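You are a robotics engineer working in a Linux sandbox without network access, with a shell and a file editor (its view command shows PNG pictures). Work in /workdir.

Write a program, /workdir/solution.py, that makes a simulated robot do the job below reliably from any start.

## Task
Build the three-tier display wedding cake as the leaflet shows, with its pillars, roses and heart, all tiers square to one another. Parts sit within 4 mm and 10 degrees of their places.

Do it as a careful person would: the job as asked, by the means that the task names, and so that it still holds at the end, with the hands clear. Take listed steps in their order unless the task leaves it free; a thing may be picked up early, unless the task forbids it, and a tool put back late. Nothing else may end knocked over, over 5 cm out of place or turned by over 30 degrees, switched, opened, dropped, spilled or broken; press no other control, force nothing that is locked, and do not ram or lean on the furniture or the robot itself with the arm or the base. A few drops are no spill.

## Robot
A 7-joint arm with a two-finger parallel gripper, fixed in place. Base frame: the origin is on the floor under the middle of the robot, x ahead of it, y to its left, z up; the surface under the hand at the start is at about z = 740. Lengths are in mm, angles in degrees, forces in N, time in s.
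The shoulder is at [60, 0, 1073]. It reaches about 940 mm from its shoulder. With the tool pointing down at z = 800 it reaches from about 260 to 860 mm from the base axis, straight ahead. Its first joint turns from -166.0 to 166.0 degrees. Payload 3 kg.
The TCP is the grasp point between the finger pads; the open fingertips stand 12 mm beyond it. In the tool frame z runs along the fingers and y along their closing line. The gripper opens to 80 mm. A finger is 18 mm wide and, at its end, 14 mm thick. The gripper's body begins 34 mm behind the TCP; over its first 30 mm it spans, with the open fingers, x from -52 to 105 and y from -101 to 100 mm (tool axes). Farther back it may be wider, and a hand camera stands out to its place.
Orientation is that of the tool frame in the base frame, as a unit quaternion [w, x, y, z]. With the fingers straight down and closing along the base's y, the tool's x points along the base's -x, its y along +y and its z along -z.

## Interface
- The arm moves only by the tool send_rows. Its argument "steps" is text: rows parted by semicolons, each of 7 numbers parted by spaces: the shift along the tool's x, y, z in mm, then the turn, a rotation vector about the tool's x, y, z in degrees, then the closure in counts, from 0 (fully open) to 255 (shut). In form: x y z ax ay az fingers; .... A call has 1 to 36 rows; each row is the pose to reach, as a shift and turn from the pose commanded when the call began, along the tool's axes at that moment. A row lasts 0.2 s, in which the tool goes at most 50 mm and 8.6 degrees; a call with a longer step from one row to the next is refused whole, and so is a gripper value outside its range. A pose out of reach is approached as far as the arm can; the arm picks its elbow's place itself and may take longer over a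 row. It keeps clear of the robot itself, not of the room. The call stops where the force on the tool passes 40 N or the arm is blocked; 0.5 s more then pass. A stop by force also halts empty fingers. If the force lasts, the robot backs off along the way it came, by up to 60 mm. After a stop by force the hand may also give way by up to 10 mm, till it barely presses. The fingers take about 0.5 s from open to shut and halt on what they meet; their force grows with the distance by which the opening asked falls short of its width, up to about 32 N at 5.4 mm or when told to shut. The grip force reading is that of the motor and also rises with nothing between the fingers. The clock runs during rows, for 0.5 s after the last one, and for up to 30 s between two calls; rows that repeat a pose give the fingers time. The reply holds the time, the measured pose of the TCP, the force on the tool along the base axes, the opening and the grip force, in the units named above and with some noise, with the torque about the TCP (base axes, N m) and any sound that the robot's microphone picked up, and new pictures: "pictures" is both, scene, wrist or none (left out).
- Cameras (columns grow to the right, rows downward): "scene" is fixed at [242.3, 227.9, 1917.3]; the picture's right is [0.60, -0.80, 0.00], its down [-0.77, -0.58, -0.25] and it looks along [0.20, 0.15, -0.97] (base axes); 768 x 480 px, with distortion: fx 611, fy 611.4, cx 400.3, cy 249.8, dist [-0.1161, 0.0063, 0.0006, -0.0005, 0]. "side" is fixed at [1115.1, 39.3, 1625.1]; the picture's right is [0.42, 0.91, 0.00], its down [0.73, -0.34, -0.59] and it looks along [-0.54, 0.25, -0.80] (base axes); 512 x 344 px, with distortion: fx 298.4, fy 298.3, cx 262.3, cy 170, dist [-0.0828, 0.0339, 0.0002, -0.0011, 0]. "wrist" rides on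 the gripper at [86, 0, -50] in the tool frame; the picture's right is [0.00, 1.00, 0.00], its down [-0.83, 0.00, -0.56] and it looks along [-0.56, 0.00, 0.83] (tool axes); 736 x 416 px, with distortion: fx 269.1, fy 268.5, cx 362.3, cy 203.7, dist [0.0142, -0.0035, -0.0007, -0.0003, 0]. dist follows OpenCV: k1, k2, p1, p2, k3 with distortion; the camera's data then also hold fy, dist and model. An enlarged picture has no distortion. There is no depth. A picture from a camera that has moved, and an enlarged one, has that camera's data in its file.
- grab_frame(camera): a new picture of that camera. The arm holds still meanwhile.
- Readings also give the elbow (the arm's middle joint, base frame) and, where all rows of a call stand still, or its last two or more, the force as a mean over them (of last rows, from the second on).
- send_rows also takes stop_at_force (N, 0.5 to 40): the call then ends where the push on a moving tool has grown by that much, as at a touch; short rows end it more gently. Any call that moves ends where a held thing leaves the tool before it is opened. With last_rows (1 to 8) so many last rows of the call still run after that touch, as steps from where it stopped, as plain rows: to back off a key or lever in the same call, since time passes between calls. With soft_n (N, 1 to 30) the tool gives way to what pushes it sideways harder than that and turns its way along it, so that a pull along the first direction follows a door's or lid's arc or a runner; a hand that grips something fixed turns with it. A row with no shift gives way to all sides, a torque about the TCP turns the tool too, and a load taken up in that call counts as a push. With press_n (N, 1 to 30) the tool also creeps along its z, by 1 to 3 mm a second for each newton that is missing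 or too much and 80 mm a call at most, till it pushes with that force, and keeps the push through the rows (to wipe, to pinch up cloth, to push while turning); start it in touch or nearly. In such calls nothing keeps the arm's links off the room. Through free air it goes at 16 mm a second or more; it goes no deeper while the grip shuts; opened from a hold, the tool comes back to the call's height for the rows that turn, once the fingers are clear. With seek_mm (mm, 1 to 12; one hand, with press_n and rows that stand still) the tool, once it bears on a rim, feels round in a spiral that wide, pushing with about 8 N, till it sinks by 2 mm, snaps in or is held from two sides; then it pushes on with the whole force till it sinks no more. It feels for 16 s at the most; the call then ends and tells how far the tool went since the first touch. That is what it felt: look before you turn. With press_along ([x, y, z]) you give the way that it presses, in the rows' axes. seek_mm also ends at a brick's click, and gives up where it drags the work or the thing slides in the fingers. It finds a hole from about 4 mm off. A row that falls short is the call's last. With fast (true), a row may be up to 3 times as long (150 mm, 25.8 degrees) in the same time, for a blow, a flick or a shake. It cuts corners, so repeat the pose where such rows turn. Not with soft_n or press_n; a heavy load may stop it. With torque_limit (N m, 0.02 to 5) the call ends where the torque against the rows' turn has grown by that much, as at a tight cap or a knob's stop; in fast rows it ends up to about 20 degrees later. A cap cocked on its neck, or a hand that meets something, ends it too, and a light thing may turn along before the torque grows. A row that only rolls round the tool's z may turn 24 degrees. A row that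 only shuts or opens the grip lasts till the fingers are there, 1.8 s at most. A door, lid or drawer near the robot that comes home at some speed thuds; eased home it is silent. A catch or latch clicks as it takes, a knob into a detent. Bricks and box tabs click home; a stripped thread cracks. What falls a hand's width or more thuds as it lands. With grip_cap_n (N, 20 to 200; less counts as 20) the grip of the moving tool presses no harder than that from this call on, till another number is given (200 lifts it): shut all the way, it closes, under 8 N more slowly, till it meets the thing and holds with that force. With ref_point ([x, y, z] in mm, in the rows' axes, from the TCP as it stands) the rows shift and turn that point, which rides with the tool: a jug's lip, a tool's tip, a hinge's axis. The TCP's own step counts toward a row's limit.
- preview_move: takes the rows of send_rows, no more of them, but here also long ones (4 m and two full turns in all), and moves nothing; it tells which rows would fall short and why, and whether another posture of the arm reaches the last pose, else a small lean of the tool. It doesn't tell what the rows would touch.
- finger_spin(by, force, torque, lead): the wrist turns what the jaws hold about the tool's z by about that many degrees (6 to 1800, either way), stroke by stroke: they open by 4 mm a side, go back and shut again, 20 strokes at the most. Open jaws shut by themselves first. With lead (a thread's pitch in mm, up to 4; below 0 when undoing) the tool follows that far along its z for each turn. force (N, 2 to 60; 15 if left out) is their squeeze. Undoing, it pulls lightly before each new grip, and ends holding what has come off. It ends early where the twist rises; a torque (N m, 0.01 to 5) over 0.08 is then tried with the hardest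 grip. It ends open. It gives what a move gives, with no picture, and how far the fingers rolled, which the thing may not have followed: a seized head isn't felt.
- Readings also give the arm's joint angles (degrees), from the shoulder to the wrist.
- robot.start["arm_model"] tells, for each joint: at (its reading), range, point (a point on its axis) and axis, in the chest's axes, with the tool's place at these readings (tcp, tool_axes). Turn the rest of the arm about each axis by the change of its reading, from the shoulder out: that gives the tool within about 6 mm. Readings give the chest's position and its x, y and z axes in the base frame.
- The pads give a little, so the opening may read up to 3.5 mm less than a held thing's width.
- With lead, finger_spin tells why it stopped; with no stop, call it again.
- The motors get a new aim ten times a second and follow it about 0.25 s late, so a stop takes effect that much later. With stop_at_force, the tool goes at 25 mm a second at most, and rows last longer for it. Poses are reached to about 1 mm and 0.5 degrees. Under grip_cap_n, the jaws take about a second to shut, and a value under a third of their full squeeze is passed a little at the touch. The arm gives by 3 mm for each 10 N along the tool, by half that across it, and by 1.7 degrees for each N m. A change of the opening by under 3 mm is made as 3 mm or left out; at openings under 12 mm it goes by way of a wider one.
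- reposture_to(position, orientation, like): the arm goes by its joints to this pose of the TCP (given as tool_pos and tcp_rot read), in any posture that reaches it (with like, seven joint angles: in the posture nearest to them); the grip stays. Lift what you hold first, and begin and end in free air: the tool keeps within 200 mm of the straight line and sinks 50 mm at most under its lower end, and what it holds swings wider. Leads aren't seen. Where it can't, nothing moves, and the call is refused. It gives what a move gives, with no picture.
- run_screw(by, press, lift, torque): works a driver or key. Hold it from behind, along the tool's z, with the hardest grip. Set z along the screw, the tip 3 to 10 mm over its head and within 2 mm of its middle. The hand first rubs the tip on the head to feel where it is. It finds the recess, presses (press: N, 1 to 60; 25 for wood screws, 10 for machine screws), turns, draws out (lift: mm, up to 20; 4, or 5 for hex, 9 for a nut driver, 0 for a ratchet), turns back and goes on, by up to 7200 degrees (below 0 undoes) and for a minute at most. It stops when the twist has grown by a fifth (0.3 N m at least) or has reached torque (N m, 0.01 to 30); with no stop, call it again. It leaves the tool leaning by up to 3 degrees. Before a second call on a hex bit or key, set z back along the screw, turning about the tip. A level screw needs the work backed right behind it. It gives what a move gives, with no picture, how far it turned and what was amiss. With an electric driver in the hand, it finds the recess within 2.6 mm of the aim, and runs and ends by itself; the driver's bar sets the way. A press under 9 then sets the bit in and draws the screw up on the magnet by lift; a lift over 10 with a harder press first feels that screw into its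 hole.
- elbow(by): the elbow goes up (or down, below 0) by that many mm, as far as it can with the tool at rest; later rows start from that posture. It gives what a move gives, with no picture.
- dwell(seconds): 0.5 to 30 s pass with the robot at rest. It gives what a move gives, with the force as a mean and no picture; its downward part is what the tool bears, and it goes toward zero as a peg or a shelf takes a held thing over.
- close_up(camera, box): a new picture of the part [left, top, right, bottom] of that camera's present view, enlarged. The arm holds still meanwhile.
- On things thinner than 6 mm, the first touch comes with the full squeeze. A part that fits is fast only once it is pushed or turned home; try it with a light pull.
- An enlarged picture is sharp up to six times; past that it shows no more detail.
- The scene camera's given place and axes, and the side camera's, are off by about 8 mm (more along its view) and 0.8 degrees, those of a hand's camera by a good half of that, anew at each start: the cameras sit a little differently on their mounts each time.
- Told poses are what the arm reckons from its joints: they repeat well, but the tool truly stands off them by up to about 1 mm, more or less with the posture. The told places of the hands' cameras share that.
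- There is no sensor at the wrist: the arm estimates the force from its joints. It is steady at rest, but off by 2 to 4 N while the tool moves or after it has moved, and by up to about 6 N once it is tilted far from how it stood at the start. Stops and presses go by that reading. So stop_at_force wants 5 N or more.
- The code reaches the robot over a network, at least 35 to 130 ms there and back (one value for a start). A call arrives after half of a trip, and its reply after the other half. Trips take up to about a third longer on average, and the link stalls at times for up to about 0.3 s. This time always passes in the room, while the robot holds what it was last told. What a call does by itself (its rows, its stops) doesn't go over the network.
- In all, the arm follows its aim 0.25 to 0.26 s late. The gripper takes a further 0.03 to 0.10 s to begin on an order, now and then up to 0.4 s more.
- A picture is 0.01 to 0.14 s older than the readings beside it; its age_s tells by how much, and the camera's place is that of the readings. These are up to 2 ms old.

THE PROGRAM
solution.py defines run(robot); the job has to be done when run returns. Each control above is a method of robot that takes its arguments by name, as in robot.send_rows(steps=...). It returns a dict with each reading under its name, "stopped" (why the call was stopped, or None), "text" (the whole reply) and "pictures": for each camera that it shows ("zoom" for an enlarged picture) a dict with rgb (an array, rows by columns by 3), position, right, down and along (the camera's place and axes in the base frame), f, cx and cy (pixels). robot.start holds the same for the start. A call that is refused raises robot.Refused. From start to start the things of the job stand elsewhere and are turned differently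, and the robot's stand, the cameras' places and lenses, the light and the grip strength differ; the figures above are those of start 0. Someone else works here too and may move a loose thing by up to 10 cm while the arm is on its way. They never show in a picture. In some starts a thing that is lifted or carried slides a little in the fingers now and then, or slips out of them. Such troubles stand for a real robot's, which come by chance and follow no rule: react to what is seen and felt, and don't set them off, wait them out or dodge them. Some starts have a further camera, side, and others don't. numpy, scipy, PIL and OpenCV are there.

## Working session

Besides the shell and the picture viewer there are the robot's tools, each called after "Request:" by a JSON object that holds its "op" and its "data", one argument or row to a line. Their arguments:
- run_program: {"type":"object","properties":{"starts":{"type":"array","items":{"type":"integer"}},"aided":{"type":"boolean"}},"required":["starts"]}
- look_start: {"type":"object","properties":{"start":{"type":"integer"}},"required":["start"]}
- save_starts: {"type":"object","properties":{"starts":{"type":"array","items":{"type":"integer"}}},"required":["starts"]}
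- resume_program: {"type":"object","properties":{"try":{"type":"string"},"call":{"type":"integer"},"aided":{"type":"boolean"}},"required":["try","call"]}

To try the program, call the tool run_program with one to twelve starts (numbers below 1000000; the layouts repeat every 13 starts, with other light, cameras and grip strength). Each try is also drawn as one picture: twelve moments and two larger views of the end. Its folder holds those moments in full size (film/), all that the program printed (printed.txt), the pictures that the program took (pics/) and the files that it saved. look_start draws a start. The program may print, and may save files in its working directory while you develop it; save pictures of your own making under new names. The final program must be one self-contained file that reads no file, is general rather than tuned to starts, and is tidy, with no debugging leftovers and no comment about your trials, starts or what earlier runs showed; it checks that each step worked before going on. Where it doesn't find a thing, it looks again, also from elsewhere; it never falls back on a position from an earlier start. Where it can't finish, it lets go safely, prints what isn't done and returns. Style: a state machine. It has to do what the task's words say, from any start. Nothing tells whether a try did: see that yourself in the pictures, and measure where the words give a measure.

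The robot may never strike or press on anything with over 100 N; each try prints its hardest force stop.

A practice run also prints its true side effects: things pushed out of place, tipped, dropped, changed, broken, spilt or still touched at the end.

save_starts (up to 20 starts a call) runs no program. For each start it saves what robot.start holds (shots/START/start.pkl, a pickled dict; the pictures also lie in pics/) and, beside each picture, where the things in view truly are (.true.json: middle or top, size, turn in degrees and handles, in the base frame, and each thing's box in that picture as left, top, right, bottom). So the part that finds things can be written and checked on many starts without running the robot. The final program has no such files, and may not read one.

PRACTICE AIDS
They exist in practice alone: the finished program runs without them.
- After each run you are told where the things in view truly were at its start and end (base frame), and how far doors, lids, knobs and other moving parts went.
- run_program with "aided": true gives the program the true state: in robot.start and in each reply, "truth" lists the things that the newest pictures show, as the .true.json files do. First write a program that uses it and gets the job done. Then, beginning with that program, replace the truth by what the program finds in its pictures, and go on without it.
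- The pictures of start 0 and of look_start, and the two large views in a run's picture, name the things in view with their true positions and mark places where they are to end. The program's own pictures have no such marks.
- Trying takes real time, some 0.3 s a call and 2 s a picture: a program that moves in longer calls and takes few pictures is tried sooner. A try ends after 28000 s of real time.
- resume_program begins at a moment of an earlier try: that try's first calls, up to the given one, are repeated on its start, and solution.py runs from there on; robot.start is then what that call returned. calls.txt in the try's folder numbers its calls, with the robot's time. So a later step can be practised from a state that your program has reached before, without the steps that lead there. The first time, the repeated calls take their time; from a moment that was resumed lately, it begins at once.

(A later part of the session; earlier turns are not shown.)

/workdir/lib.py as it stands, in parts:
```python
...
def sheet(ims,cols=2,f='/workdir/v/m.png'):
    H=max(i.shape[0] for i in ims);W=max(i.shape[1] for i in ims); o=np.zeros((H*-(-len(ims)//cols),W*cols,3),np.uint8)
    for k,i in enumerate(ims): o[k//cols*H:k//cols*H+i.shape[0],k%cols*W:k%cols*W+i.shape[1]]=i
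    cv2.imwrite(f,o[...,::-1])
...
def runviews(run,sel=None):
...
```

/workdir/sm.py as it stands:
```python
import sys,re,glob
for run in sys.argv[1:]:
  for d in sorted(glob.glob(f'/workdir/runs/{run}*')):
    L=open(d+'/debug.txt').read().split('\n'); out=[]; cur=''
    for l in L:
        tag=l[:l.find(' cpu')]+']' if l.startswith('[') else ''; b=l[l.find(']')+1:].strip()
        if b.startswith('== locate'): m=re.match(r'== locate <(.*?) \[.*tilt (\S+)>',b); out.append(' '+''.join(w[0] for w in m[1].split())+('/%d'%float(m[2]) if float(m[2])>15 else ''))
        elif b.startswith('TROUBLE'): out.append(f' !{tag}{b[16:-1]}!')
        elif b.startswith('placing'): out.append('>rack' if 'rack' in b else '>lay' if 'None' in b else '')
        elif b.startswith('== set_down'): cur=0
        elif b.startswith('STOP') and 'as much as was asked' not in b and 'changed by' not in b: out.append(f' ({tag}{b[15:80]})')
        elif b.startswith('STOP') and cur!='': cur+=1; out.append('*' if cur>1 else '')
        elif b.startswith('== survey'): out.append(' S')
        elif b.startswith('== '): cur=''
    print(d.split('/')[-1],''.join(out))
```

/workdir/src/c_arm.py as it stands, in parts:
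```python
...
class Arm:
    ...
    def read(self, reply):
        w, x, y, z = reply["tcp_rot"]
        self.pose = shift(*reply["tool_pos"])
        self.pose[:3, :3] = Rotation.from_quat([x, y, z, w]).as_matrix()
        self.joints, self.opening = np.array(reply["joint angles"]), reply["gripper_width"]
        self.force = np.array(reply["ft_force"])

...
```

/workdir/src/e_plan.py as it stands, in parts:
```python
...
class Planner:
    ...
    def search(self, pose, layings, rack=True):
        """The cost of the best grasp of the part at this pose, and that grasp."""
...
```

Request:
{"op": "run_program", "data": {
  "starts": [0,1,3,4,5,6,7,8,11,12]
}}

```text
start 0: the program ran to its end; ended at 2069 s after 1070 calls; force stops 0; side effects: none; picture: runs/030_start0/film.png
truly, at the start (base frame, mm): bottom tier middle [491.0, 400.0, 777.0], turned -45.0 degrees; small sugar rose middle [51.0, 635.0, 761.0], turned 63.0 degrees; long pillar middle [251.0, 714.0, 795.0], turned -43.0 degrees; short pillar middle [207.0, 668.0, 790.0], turned -43.0 degrees; small sugar rose middle [345.0, 456.0, 756.0], turned -134.0 degrees; long pillar middle [297.0, 670.0, 795.0], turned -43.0 degrees; short pillar middle [253.0, 624.0, 790.0], turned -43.0 degrees; small sugar rose middle [212.0, 487.0, 773.0], turned -43.0 degrees; long pillar middle [344.0, 626.0, 795.0], turned -43.0 degrees; short pillar middle [300.0, 580.0, 790.0], turned -43.0 degrees; small sugar rose middle [348.0, 347.0, 754.0], turned 46.0 degrees; long pillar middle [390.0, 582.0, 795.0], turned -43.0 degrees; short pillar middle [346.0, 536.0, 790.0], turned -43.0 degrees; large separator plate middle [829.0, 172.0, 763.0], turned -35.0 degrees; middle tier middle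 [595.0, 135.0, 773.0], turned -35.0 degrees; large sugar rose middle [200.0, 586.0, 779.0], turned -43.0 degrees
truly, at the end (base frame, mm): bottom tier middle [491.0, 400.0, 777.0], turned -45.0 degrees; small sugar rose middle [441.0, 349.0, 815.0], turned 47.0 degrees; long pillar middle [491.0, 497.0, 837.0], turned -74.0 degrees; short pillar middle [491.0, 455.0, 950.0], turned -72.0 degrees; long pillar middle [394.0, 399.0, 837.0], turned -66.0 degrees; short pillar middle [435.0, 399.0, 950.0], turned -69.0 degrees; small sugar rose middle [440.0, 450.0, 815.0], turned -78.0 degrees; long pillar middle [491.0, 302.0, 837.0], turned -72.0 degrees; short pillar middle [491.0, 342.0, 950.0], turned -76.0 degrees; small sugar rose middle [543.0, 349.0, 815.0], turned -42.0 degrees; long pillar middle [589.0, 399.0, 837.0], turned -74.0 degrees; short pillar middle [547.0, 399.0, 950.0], turned -70.0 degrees; large separator plate middle [492.0, 399.0, 891.0], turned -45.0 degrees; middle tier middle [491.0, 399.0, 907.0], turned -45.0 degrees; large sugar rose middle [491.0, 399.0, 939.0], turned -29.0 degrees; small separator plate middle [491.0, 399.0, 994.0], turned 135.0 degrees
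grasp: the small rose is not in the fingers
DROP small rose 11 47 [562. 326. 862.]
carry: the arm was stopped on its way
grasp: the small rose is not in the fingers
DROP middle tier 14 15 [463. 427. 966.]
carry: the arm was stopped on its way
DROP short pillar 1 16 [228. 670. 858.]
carry: the arm was stopped on its way
DROP top tier 2 15 [738. 312. 852.]
carry: the arm was stopped on its way
The cake is built.

start 1: the program ran to its end; ended at 2040 s after 1050 calls; force stops 0; side effects: none; picture: runs/030_start1/film.png
truly, at the start (base frame, mm): bottom tier middle [491.0, 314.0, 777.0], turned -46.0 degrees; small sugar rose middle [100.0, 498.0, 773.0], turned 69.0 degrees; long pillar middle [269.0, 652.0, 795.0], turned -45.0 degrees; short pillar middle [223.0, 607.0, 790.0], turned -45.0 degrees; small sugar rose middle [73.0, 636.0, 757.0], turned 66.0 degrees; long pillar middle [314.0, 607.0, 795.0], turned -45.0 degrees; short pillar middle [269.0, 561.0, 790.0], turned -45.0 degrees; small sugar rose middle [123.0, 396.0, 761.0], turned -42.0 degrees; long pillar middle [359.0, 561.0, 795.0], turned -45.0 degrees; short pillar middle [314.0, 516.0, 790.0], turned -45.0 degrees; small sugar rose middle [272.0, 333.0, 773.0], turned -100.0 degrees; long pillar middle [404.0, 516.0, 795.0], turned -45.0 degrees; short pillar middle [359.0, 471.0, 790.0], turned -45.0 degrees; large separator plate middle [804.0, 83.0, 763.0], turned -42.0 degrees; middle tier middle [590.0, 97.0, 773.0], turned -36.0 degrees; large sugar rose middle [214.0, 525.0, 779.0], turned -45.0 degrees
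truly, at the end (base frame, mm): bottom tier middle [490.0, 314.0, 777.0], turned -47.0 degrees; small sugar rose middle [441.0, 366.0, 815.0], turned -71.0 degrees; long pillar middle [487.0, 216.0, 837.0], turned -111.0 degrees; short pillar middle [372.0, 382.0, 750.0], turned -47.0 degrees; small sugar rose middle [438.0, 264.0, 815.0], turned -172.0 degrees; long pillar middle [588.0, 310.0, 837.0], turned -84.0 degrees; short pillar middle [488.0, 256.0, 950.0], turned -84.0 degrees; small sugar rose middle [542.0, 363.0, 815.0], turned -77.0 degrees; long pillar middle [493.0, 411.0, 837.0], turned -66.0 degrees; short pillar middle [546.0, 310.0, 950.0], turned -73.0 degrees; small sugar rose middle [540.0, 262.0, 815.0], turned 165.0 degrees; long pillar middle [393.0, 316.0, 837.0], turned -50.0 degrees; short pillar middle [492.0, 368.0, 950.0], turned -59.0 degrees; large separator plate middle [491.0, 313.0, 891.0], turned -47.0 degrees; middle tier middle [490.0, 312.0, 907.0], turned 43.0 degrees; large sugar rose middle [489.0, 312.0, 939.0], turned -39.0 degrees
DROP long pillar 19 24 [560. 292. 935.]
carry: the arm was stopped on its way
approach: the long pillar has moved
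choose: no long pillar was found
DROP large plate 1 17 [803.  84. 824.]
carry: the arm was stopped on its way
DROP short pillar 14 22 [ 481.  369. 1048.]
carry: the arm was stopped on its way
choose: no short pillar was found
locate: no way to take the short pillar
locate: no way to take the short pillar
locate: no way to take the short pillar
Not done: short pillar, small plate, top tier, heart

start 3: the program ran to its end; ended at 1703 s after 926 calls; force stops 0; side effects: none; picture: runs/030_start3/film.png
truly, at the start (base frame, mm): bottom tier middle [355.0, 475.0, 777.0], turned -49.0 degrees; small sugar rose middle [-21.0, 626.0, 773.0], turned -40.0 degrees; long pillar middle [103.0, 773.0, 795.0], turned -40.0 degrees; short pillar middle [62.0, 724.0, 790.0], turned -40.0 degrees; small sugar rose middle [28.0, 585.0, 773.0], turned -40.0 degrees; long pillar middle [152.0, 732.0, 795.0], turned -40.0 degrees; short pillar middle [111.0, 683.0, 790.0], turned -40.0 degrees; small sugar rose middle [77.0, 544.0, 773.0], turned -40.0 degrees; long pillar middle [201.0, 690.0, 795.0], turned -40.0 degrees; short pillar middle [160.0, 642.0, 790.0], turned -40.0 degrees; small sugar rose middle [126.0, 502.0, 773.0], turned -40.0 degrees; long pillar middle [250.0, 649.0, 795.0], turned -40.0 degrees; short pillar middle [209.0, 600.0, 790.0], turned -40.0 degrees; large separator plate middle [676.0, 250.0, 763.0], turned 47.0 degrees; middle tier middle [424.0, 208.0, 773.0], turned 48.0 degrees; large sugar rose middle [60.0, 642.0, 779.0], turned -40.0 degrees
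truly, at the end (base frame, mm): bottom tier middle [355.0, 475.0, 777.0], turned -49.0 degrees; small sugar rose middle [409.0, 522.0, 815.0], turned -108.0 degrees; long pillar middle [362.0, 572.0, 837.0], turned -70.0 degrees; short pillar middle [358.0, 531.0, 950.0], turned -66.0 degrees; small sugar rose middle [301.0, 428.0, 815.0], turned -47.0 degrees; long pillar middle [452.0, 468.0, 837.0], turned -76.0 degrees; short pillar middle [298.0, 478.0, 950.0], turned -73.0 degrees; small sugar rose middle [307.0, 530.0, 815.0], turned -57.0 degrees; long pillar middle [257.0, 482.0, 837.0], turned -61.0 degrees; short pillar middle [350.0, 418.0, 950.0], turned -58.0 degrees; small sugar rose middle [402.0, 420.0, 815.0], turned -57.0 degrees; long pillar middle [347.0, 378.0, 837.0], turned -69.0 degrees; short pillar middle [410.0, 471.0, 950.0], turned -78.0 degrees; large separator plate middle [354.0, 475.0, 891.0], turned 41.0 degrees; middle tier middle [354.0, 475.0, 907.0], turned 41.0 degrees; large sugar rose middle [353.0, 475.0, 939.0], turned -124.0 degrees
DROP small rose 2 16 [ 14. 628. 830.]
carry: the arm was stopped on its way
locate: the small rose is no longer where it was
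DROP large plate 7 17 [539. 344. 894.]
carry: the arm was stopped on its way
DROP large rose 8 16 [210. 557. 964.]
carry: the arm was stopped on its way
DROP top tier 7 15 [498. 412. 998.]
carry: the arm was stopped on its way
The cake is built.

start 4: the program ran to its end; ended at 2968 s after 1413 calls; force stops 0; side effects: none; picture: runs/030_start4/film.png
truly, at the start (base frame, mm): bottom tier middle [563.0, 482.0, 777.0], turned -45.0 degrees; small sugar rose middle [143.0, 589.0, 761.0], turned -89.0 degrees; long pillar middle [339.0, 793.0, 795.0], turned -45.0 degrees; short pillar middle [294.0, 748.0, 790.0], turned -45.0 degrees; small sugar rose middle [249.0, 612.0, 773.0], turned -45.0 degrees; long pillar middle [385.0, 748.0, 795.0], turned -45.0 degrees; short pillar middle [339.0, 703.0, 790.0], turned -45.0 degrees; small sugar rose middle [294.0, 567.0, 773.0], turned -45.0 degrees; long pillar middle [430.0, 703.0, 795.0], turned -45.0 degrees; short pillar middle [385.0, 658.0, 790.0], turned -45.0 degrees; small sugar rose middle [382.0, 435.0, 761.0], turned 150.0 degrees; long pillar middle [475.0, 658.0, 795.0], turned -45.0 degrees; short pillar middle [430.0, 612.0, 790.0], turned -45.0 degrees; large separator plate middle [896.0, 197.0, 763.0], turned -60.0 degrees; middle tier middle [631.0, 215.0, 773.0], turned -2.0 degrees; large sugar rose middle [285.0, 667.0, 779.0], turned -45.0 degrees
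truly, at the end (base frame, mm): bottom tier middle [563.0, 482.0, 777.0], turned -45.0 degrees; small sugar rose middle [512.0, 431.0, 815.0], turned 178.0 degrees; long pillar middle [563.0, 580.0, 837.0], turned -79.0 degrees; short pillar middle [563.0, 425.0, 950.0], turned 49.0 degrees; small sugar rose middle [512.0, 533.0, 815.0], turned -86.0 degrees; long pillar middle [465.0, 482.0, 837.0], turned -71.0 degrees; short pillar middle [562.0, 538.0, 950.0], turned -73.0 degrees; small sugar rose middle [614.0, 533.0, 815.0], turned -58.0 degrees; long pillar middle [563.0, 384.0, 837.0], turned -81.0 degrees; short pillar middle [506.0, 481.0, 950.0], turned -56.0 degrees; small sugar rose middle [613.0, 431.0, 815.0], turned -34.0 degrees; long pillar middle [661.0, 482.0, 837.0], turned -89.0 degrees; short pillar middle [619.0, 482.0, 950.0], turned -94.0 degrees; large separator plate middle [564.0, 482.0, 891.0], turned -45.0 degrees; middle tier middle [563.0, 482.0, 907.0], turned 45.0 degrees; large sugar rose middle [563.0, 482.0, 939.0], turned -168.0 degrees
DROP small rose 2 35 [382. 436. 821.]
carry: the arm was stopped on its way
DROP middle tier 14 16 [612. 350. 967.]
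carry: the arm was stopped on its way
grasp: the fingers met something
grasp: the fingers met something
grasp: the fingers met something
approach: the large rose has moved
DROP short pillar 5 16 [365. 696. 940.]
carry: the arm was stopped on its way
DROP small plate 9 19 [667. 290. 934.]
carry: the arm was stopped on its way
The cake is built.

start 5: the program ran to its end; ended at 1906 s after 976 calls; force stops 0; side effects: none; picture: runs/030_start5/film.png
truly, at the start (base frame, mm): bottom tier middle [415.0, 330.0, 777.0], turned -45.0 degrees; small sugar rose middle [51.0, 509.0, 773.0], turned -48.0 degrees; long pillar middle [193.0, 638.0, 795.0], turned -48.0 degrees; short pillar middle [146.0, 595.0, 790.0], turned -48.0 degrees; small sugar rose middle [40.0, 622.0, 761.0], turned -118.0 degrees; long pillar middle [236.0, 591.0, 795.0], turned -48.0 degrees; short pillar middle [189.0, 548.0, 790.0], turned -48.0 degrees; small sugar rose middle [138.0, 414.0, 773.0], turned -48.0 degrees; long pillar middle [279.0, 544.0, 795.0], turned -48.0 degrees; short pillar middle [232.0, 500.0, 790.0], turned -48.0 degrees; small sugar rose middle [181.0, 367.0, 773.0], turned -48.0 degrees; long pillar middle [322.0, 496.0, 795.0], turned -48.0 degrees; short pillar middle [275.0, 453.0, 790.0], turned -48.0 degrees; large separator plate middle [721.0, 86.0, 763.0], turned -43.0 degrees; middle tier middle [501.0, 45.0, 773.0], turned -23.0 degrees; large sugar rose middle [133.0, 514.0, 779.0], turned -48.0 degrees
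truly, at the end (base frame, mm): bottom tier middle [415.0, 330.0, 777.0], turned -45.0 degrees; small sugar rose middle [466.0, 279.0, 815.0], turned -104.0 degrees; long pillar middle [416.0, 428.0, 837.0], turned -77.0 degrees; short pillar middle [414.0, 386.0, 950.0], turned -73.0 degrees; small sugar rose middle [365.0, 280.0, 815.0], turned 177.0 degrees; long pillar middle [415.0, 232.0, 837.0], turned -91.0 degrees; short pillar middle [416.0, 273.0, 950.0], turned -97.0 degrees; small sugar rose middle [364.0, 381.0, 815.0], turned -68.0 degrees; long pillar middle [318.0, 330.0, 837.0], turned -72.0 degrees; short pillar middle [358.0, 329.0, 950.0], turned -73.0 degrees; small sugar rose middle [466.0, 381.0, 815.0], turned -69.0 degrees; long pillar middle [513.0, 330.0, 837.0], turned -47.0 degrees; short pillar middle [471.0, 330.0, 950.0], turned -110.0 degrees; large separator plate middle [415.0, 330.0, 891.0], turned -45.0 degrees; middle tier middle [415.0, 329.0, 907.0], turned 45.0 degrees; large sugar rose middle [415.0, 329.0, 939.0], turned -17.0 degrees
DROP small rose 25 33 [420. 474. 860.]
carry: the arm was stopped on its way
DROP long pillar 3 16 [281. 615. 876.]
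carry: the arm was stopped on its way
DROP top tier 6 15 [594. 281. 968.]
carry: the arm was stopped on its way
DROP heart 10 16 [ 339.  401. 1091.]
carry: the arm was stopped on its way
choose: no heart was found
choose: no heart was found
choose: no heart was found
choose: no heart was found
choose: no heart was found
Not done: heart

start 6: the program ran to its end; ended at 2915 s after 1303 calls; force stops 0; side effects: none; picture: runs/030_start6/film.png
truly, at the start (base frame, mm): bottom tier middle [359.0, 471.0, 777.0], turned -48.0 degrees; small sugar rose middle [-8.0, 658.0, 773.0], turned -45.0 degrees; long pillar middle [127.0, 793.0, 795.0], turned -45.0 degrees; short pillar middle [82.0, 748.0, 790.0], turned -45.0 degrees; small sugar rose middle [37.0, 612.0, 773.0], turned -45.0 degrees; long pillar middle [173.0, 748.0, 795.0], turned -45.0 degrees; short pillar middle [127.0, 703.0, 790.0], turned -45.0 degrees; small sugar rose middle [204.0, 522.0, 756.0], turned -137.0 degrees; long pillar middle [218.0, 703.0, 795.0], turned -45.0 degrees; short pillar middle [173.0, 658.0, 790.0], turned -45.0 degrees; small sugar rose middle [270.0, 592.0, 753.0], turned -151.0 degrees; long pillar middle [263.0, 658.0, 795.0], turned -45.0 degrees; short pillar middle [218.0, 612.0, 790.0], turned -45.0 degrees; large separator plate middle [673.0, 221.0, 763.0], turned -150.0 degrees; middle tier middle [431.0, 210.0, 773.0], turned -51.0 degrees; large sugar rose middle [73.0, 667.0, 779.0], turned -45.0 degrees
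truly, at the end (base frame, mm): bottom tier middle [359.0, 471.0, 777.0], turned -48.0 degrees; small sugar rose middle [310.0, 524.0, 815.0], turned -79.0 degrees; long pillar middle [363.0, 568.0, 837.0], turned -55.0 degrees; short pillar middle [81.0, 749.0, 790.0], turned -45.0 degrees; small sugar rose middle [407.0, 418.0, 815.0], turned -83.0 degrees; long pillar middle [456.0, 467.0, 837.0], turned -80.0 degrees; short pillar middle [126.0, 704.0, 790.0], turned -45.0 degrees; small sugar rose middle [305.0, 422.0, 815.0], turned -77.0 degrees; long pillar middle [261.0, 475.0, 837.0], turned -53.0 degrees; short pillar middle [172.0, 658.0, 790.0], turned -45.0 degrees; small sugar rose middle [412.0, 519.0, 815.0], turned 74.0 degrees; long pillar middle [354.0, 373.0, 837.0], turned -67.0 degrees; short pillar middle [217.0, 613.0, 790.0], turned -45.0 degrees; large separator plate middle [358.0, 471.0, 891.0], turned -137.0 degrees; middle tier middle [359.0, 471.0, 907.0], turned -48.0 degrees; large sugar rose middle [496.0, 237.0, 771.0], turned -90.0 degrees
DROP small rose 31 37 [562. 172. 822.]
carry: the arm was stopped on its way
DROP long pillar 9 15 [363. 651. 906.]
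carry: the arm was stopped on its way
DROP large rose 12 17 [281. 533. 983.]
carry: the arm was stopped on its way
Not done: large rose, short pillar, small plate, top tier, heart

start 7: the program ran to its end; ended at 1818 s after 900 calls; force stops 0; side effects: none; picture: runs/030_start7/film.png
truly, at the start (base frame, mm): bottom tier middle [456.0, 435.0, 777.0], turned -45.0 degrees; small sugar rose middle [105.0, 634.0, 773.0], turned -46.0 degrees; long pillar middle [242.0, 768.0, 795.0], turned -46.0 degrees; short pillar middle [196.0, 723.0, 790.0], turned -46.0 degrees; small sugar rose middle [150.0, 588.0, 773.0], turned -46.0 degrees; long pillar middle [287.0, 722.0, 795.0], turned -46.0 degrees; short pillar middle [241.0, 677.0, 790.0], turned -46.0 degrees; small sugar rose middle [81.0, 785.0, 757.0], turned 51.0 degrees; long pillar middle [332.0, 676.0, 795.0], turned -46.0 degrees; short pillar middle [286.0, 632.0, 790.0], turned -46.0 degrees; small sugar rose middle [274.0, 456.0, 756.0], turned -134.0 degrees; long pillar middle [376.0, 631.0, 795.0], turned -46.0 degrees; short pillar middle [331.0, 586.0, 790.0], turned -46.0 degrees; large separator plate middle [803.0, 202.0, 763.0], turned -44.0 degrees; middle tier middle [540.0, 217.0, 773.0], turned -72.0 degrees; large sugar rose middle [186.0, 642.0, 779.0], turned -46.0 degrees
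truly, at the end (base frame, mm): bottom tier middle [456.0, 435.0, 777.0], turned -45.0 degrees; small sugar rose middle [507.0, 485.0, 815.0], turned -88.0 degrees; long pillar middle [456.0, 532.0, 837.0], turned -71.0 degrees; short pillar middle [456.0, 490.0, 950.0], turned -76.0 degrees; small sugar rose middle [405.0, 485.0, 815.0], turned -57.0 degrees; long pillar middle [358.0, 434.0, 837.0], turned -74.0 degrees; short pillar middle [400.0, 433.0, 950.0], turned -76.0 degrees; small sugar rose middle [406.0, 384.0, 815.0], turned 150.0 degrees; long pillar middle [456.0, 337.0, 837.0], turned -81.0 degrees; short pillar middle [512.0, 434.0, 950.0], turned -60.0 degrees; small sugar rose middle [507.0, 384.0, 815.0], turned 59.0 degrees; long pillar middle [554.0, 435.0, 837.0], turned -67.0 degrees; short pillar middle [456.0, 377.0, 950.0], turned -60.0 degrees; large separator plate middle [457.0, 435.0, 891.0], turned 45.0 degrees; middle tier middle [456.0, 434.0, 907.0], turned -45.0 degrees; large sugar rose middle [456.0, 434.0, 939.0], turned -15.0 degrees
carry: the arm was stopped on its way
DROP large plate 10 17 [596. 341. 920.]
carry: the arm was stopped on its way
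DROP middle tier 6 14 [553. 235. 966.]
carry: the arm was stopped on its way
DROP small plate 14 20 [ 507.  329. 1024.]
carry: the arm was stopped on its way
grasp: the small plate is not in the fingers
locate: the small plate is no longer where it was
grasp: the small plate is not in the fingers
grasp: the small plate is not in the fingers
locate: the small plate is no longer where it was
Not done: small plate, top tier, heart

start 8: the program ran to its end; ended at 1167 s after 545 calls; force stops 0; side effects: none; picture: runs/030_start8/film.png
truly, at the start (base frame, mm): bottom tier middle [403.0, 331.0, 777.0], turned -41.0 degrees; small sugar rose middle [1.0, 631.0, 757.0], turned -126.0 degrees; long pillar middle [198.0, 652.0, 795.0], turned -45.0 degrees; short pillar middle [153.0, 607.0, 790.0], turned -45.0 degrees; small sugar rose middle [107.0, 471.0, 773.0], turned -45.0 degrees; long pillar middle [243.0, 607.0, 795.0], turned -45.0 degrees; short pillar middle [198.0, 561.0, 790.0], turned -45.0 degrees; small sugar rose middle [153.0, 426.0, 773.0], turned -45.0 degrees; long pillar middle [289.0, 561.0, 795.0], turned -45.0 degrees; short pillar middle [243.0, 516.0, 790.0], turned -45.0 degrees; small sugar rose middle [139.0, 310.0, 761.0], turned -28.0 degrees; long pillar middle [334.0, 516.0, 795.0], turned -45.0 degrees; short pillar middle [288.0, 471.0, 790.0], turned -45.0 degrees; large separator plate middle [752.0, 72.0, 763.0], turned -50.0 degrees; middle tier middle [516.0, 96.0, 773.0], turned -50.0 degrees; large sugar rose middle [144.0, 525.0, 779.0], turned -45.0 degrees
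truly, at the end (base frame, mm): bottom tier middle [403.0, 331.0, 777.0], turned -41.0 degrees; small sugar rose middle [355.0, 277.0, 815.0], turned -72.0 degrees; long pillar middle [501.0, 337.0, 837.0], turned -75.0 degrees; short pillar middle [153.0, 607.0, 790.0], turned -45.0 degrees; small sugar rose middle [349.0, 378.0, 815.0], turned -53.0 degrees; long pillar middle [397.0, 429.0, 837.0], turned -74.0 degrees; short pillar middle [198.0, 561.0, 790.0], turned -45.0 degrees; small sugar rose middle [457.0, 283.0, 815.0], turned -85.0 degrees; long pillar middle [306.0, 325.0, 837.0], turned -59.0 degrees; short pillar middle [243.0, 516.0, 790.0], turned -45.0 degrees; small sugar rose middle [451.0, 385.0, 815.0], turned -171.0 degrees; long pillar middle [409.0, 234.0, 837.0], turned -80.0 degrees; short pillar middle [289.0, 471.0, 790.0], turned -45.0 degrees; large separator plate middle [403.0, 332.0, 891.0], turned -41.0 degrees; middle tier middle [544.0, 147.0, 773.0], turned 122.0 degrees; large sugar rose middle [144.0, 525.0, 779.0], turned -45.0 degrees
DROP long pillar 19 22 [501. 336. 915.]
carry: the arm was stopped on its way
DROP middle tier 10 15 [455. 274. 966.]
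carry: the arm was stopped on its way
choose: no middle tier was found
choose: no middle tier was found
choose: no middle tier was found
choose: no middle tier was found
choose: no middle tier was found
choose: no middle tier was found
choose: no middle tier was found
Not done: middle tier, large rose, short pillar, small plate, top tier, heart

start 11: the program ran to its end; ended at 2017 s after 1009 calls; force stops 1, the hardest at 40 N; side effects: none; picture: runs/030_start11/film.png
truly, at the start (base frame, mm): bottom tier middle [483.0, 416.0, 777.0], turned -46.0 degrees; small sugar rose middle [112.0, 629.0, 772.0], turned -44.0 degrees; long pillar middle [282.0, 729.0, 795.0], turned -49.0 degrees; short pillar middle [234.0, 687.0, 790.0], turned -49.0 degrees; small sugar rose middle [180.0, 555.0, 773.0], turned -49.0 degrees; long pillar middle [325.0, 681.0, 795.0], turned -49.0 degrees; short pillar middle [277.0, 639.0, 790.0], turned -49.0 degrees; small sugar rose middle [131.0, 447.0, 762.0], turned -159.0 degrees; long pillar middle [367.0, 633.0, 795.0], turned -49.0 degrees; short pillar middle [319.0, 591.0, 790.0], turned -49.0 degrees; small sugar rose middle [146.0, 777.0, 756.0], turned 41.0 degrees; long pillar middle [409.0, 585.0, 795.0], turned -49.0 degrees; short pillar middle [361.0, 543.0, 790.0], turned -49.0 degrees; large separator plate middle [813.0, 149.0, 763.0], turned -46.0 degrees; middle tier middle [572.0, 122.0, 773.0], turned 14.0 degrees; large sugar rose middle [220.0, 607.0, 779.0], turned -49.0 degrees
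truly, at the end (base frame, mm): bottom tier middle [483.0, 416.0, 777.0], turned -46.0 degrees; small sugar rose middle [532.0, 364.0, 815.0], turned -166.0 degrees; long pillar middle [485.0, 513.0, 837.0], turned -71.0 degrees; short pillar middle [594.0, 650.0, 750.0], turned -36.0 degrees; small sugar rose middle [534.0, 465.0, 815.0], turned -62.0 degrees; long pillar middle [385.0, 418.0, 837.0], turned -63.0 degrees; short pillar middle [483.0, 472.0, 950.0], turned -85.0 degrees; small sugar rose middle [433.0, 468.0, 815.0], turned -120.0 degrees; long pillar middle [480.0, 318.0, 837.0], turned -80.0 degrees; short pillar middle [426.0, 417.0, 950.0], turned -62.0 degrees; small sugar rose middle [431.0, 366.0, 815.0], turned 179.0 degrees; long pillar middle [580.0, 413.0, 837.0], turned -111.0 degrees; short pillar middle [538.0, 414.0, 950.0], turned 8.0 degrees; large separator plate middle [483.0, 417.0, 891.0], turned -46.0 degrees; middle tier middle [482.0, 416.0, 907.0], turned 44.0 degrees; large sugar rose middle [482.0, 417.0, 939.0], turned 165.0 degrees
DROP small rose 17 32 [348. 376. 854.]
carry: the arm was stopped on its way
lift: the small rose did not come up
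DROP large rose 4 15 [271. 570. 896.]
carry: the arm was stopped on its way
DROP short pillar 12 15 [ 459.  496. 1015.]
carry: the arm was stopped on its way
choose: no short pillar was found
locate: no way to take the short pillar
locate: no way to take the short pillar
locate: no way to take the short pillar
locate: no way to take the short pillar
Not done: short pillar, small plate, top tier, heart

start 12: the program ran to its end; ended at 2078 s after 996 calls; force stops 0; side effects: none; picture: runs/030_start12/film.png
truly, at the start (base frame, mm): bottom tier middle [519.0, 408.0, 777.0], turned 45.0 degrees; small sugar rose middle [262.0, 410.0, 773.0], turned 54.0 degrees; long pillar middle [281.0, 726.0, 795.0], turned -47.0 degrees; short pillar middle [234.0, 683.0, 790.0], turned -47.0 degrees; small sugar rose middle [183.0, 549.0, 773.0], turned -47.0 degrees; long pillar middle [324.0, 679.0, 795.0], turned -47.0 degrees; short pillar middle [277.0, 636.0, 790.0], turned -47.0 degrees; small sugar rose middle [52.0, 689.0, 757.0], turned 43.0 degrees; long pillar middle [367.0, 632.0, 795.0], turned -47.0 degrees; short pillar middle [320.0, 589.0, 790.0], turned -47.0 degrees; small sugar rose middle [359.0, 448.0, 761.0], turned 48.0 degrees; long pillar middle [411.0, 585.0, 795.0], turned -47.0 degrees; short pillar middle [364.0, 542.0, 790.0], turned -47.0 degrees; large separator plate middle [805.0, 151.0, 763.0], turned -45.0 degrees; middle tier middle [568.0, 154.0, 773.0], turned -45.0 degrees; large sugar rose middle [221.0, 602.0, 779.0], turned -47.0 degrees
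truly, at the end (base frame, mm): bottom tier middle [519.0, 408.0, 777.0], turned 45.0 degrees; small sugar rose middle [468.0, 459.0, 815.0], turned 41.0 degrees; long pillar middle [520.0, 506.0, 837.0], turned -77.0 degrees; short pillar middle [519.0, 463.0, 950.0], turned -78.0 degrees; small sugar rose middle [569.0, 357.0, 815.0], turned -75.0 degrees; long pillar middle [421.0, 409.0, 837.0], turned -68.0 degrees; short pillar middle [462.0, 406.0, 950.0], turned -71.0 degrees; small sugar rose middle [468.0, 358.0, 815.0], turned 104.0 degrees; long pillar middle [518.0, 310.0, 837.0], turned -82.0 degrees; short pillar middle [518.0, 349.0, 950.0], turned -78.0 degrees; small sugar rose middle [570.0, 459.0, 815.0], turned -120.0 degrees; long pillar middle [617.0, 407.0, 837.0], turned -75.0 degrees; short pillar middle [575.0, 406.0, 950.0], turned -79.0 degrees; large separator plate middle [518.0, 407.0, 891.0], turned -45.0 degrees; middle tier middle [518.0, 406.0, 907.0], turned -45.0 degrees; large sugar rose middle [519.0, 407.0, 939.0], turned -14.0 degrees
DROP large plate 6 17 [708. 238. 880.]
carry: the arm was stopped on its way
DROP middle tier 2 14 [541. 188. 839.]
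carry: the arm was stopped on its way
DROP small plate 18 19 [ 518.  405. 1025.]
carry: the arm was stopped on its way
DROP heart 16 17 [ 522.  408. 1093.]
carry: the arm was stopped on its way
choose: no heart was found
choose: no heart was found
choose: no heart was found
choose: no heart was found
choose: no heart was found
Not done: heart
```

```bash
cd /workdir && python3 - <<'EOF'
import cv2,numpy as np,glob
ims=[]
for s in (1,5,6,7,8,12):
    f=sorted(glob.glob(f'runs/030_start{s}/film/*.png'))[-1]
    im=cv2.imread(f); h,w=im.shape[:2]
    im=cv2.resize(im[:480,:768][40:440,100:660],(532,380)); cv2.putText(im,str(s),(5,25),0,.9,(0,0,255),2); ims.append(im)
print(h,w)
cv2.imwrite('v/m.png',np.vstack([np.hstack(ims[:3]),np.hstack(ims[3:])]))
EOF
python3 sm.py 030_start6 | cut -c1-900 | sed 's/.*arm was stopped on its way//'
```

```text
400 640
'! S lr/82 lr/83 lr/84 lr/84 lr/82 lr/81 lr/81 lr/89 lr/90 lr/89 lr/92 lr/92 lr/89 lr/89 lr/90 lr/87 lr/84 lr/83 lr/79 lr/78 lr/73 lr/70 lr/71 lr/71 lr/70 lr/71 lr/70 lr/74>lay lr/81
```

View /workdir/v/m.png

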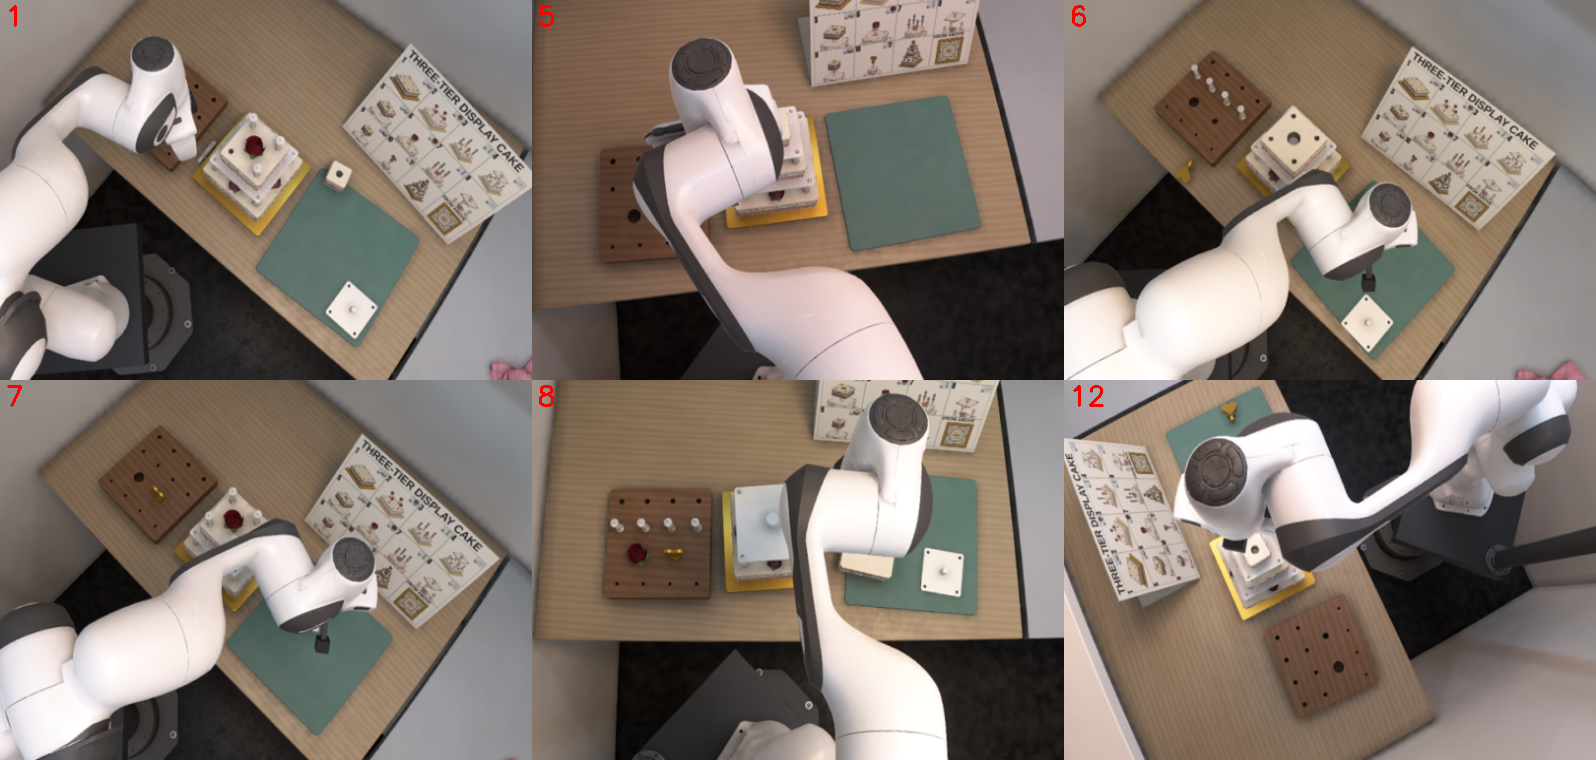

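```bash
cd /workdir && for s in 12 5; do awk '/DROP heart/{f=1} f' runs/030_start$s/debug.txt | sed 's/ cpu[0-9]*//; s/  */ /g; s/\.[0-9]*//g' | grep -E "spots|find_loose" | sed 's/\[v[0-9].*\] ->/->/' | cut -c1-170 | head -9; echo; done; python3 - <<'EOF'
from lib import *
ims=[]
for run,c0 in (('030_start12',0),('030_start5',0)):
    L=open(f'runs/{run}/debug.txt').read().split('\n'); import re
    v0=int(re.search(r' v(\d+)',[l for l in L if 'DROP heart' in l][0])[1])
    vs,L=runviews(run,set(range(v0,v0+6)))
    ims+=[cv2.resize(v.rgb,(490,277)) for v in vs]
sheet(ims,3)
EOF
```

```text
[768 v218] spots , heart, -> [[383 459 783], [406 481 783], [649 350 783], [ 520 407 1055], [600 302 783], [580 282 783], [760 27 759]]
[775 v221] find_loose heart, -> None
[781 v224] find_loose heart, -> None
[787 v227] find_loose heart, -> None
[793 v230] find_loose heart, -> None
[814 v239] spots , heart, -> [[383 459 783], [406 481 783], [434 481 761], [ 520 407 1055], [757 30 759], [735 47 759], [363 439 766]]
[820 v242] find_loose heart, -> None
[827 v245] find_loose heart, -> None
[835 v248] find_loose heart, -> None

[734 v210] spots , heart, -> [[243 510 814], [276 374 782], [299 397 765], [337 398 863 ], [243 538 782], [220 555 782], [568 298 782]]
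[740 v213] find_loose heart, -> None
[746 v216] find_loose heart, -> None
[753 v219] find_loose heart, -> None
[762 v222] find_loose heart, -> None
[786 v231] spots , heart, -> [[285 383 765], [308 406 765], [262 360 765], [337 398 863 ], [240 541 782], [217 558 782], [240 513 797]]
[792 v234] find_loose heart, -> None
[799 v237] find_loose heart, -> None
[808 v240] find_loose heart, -> None
```

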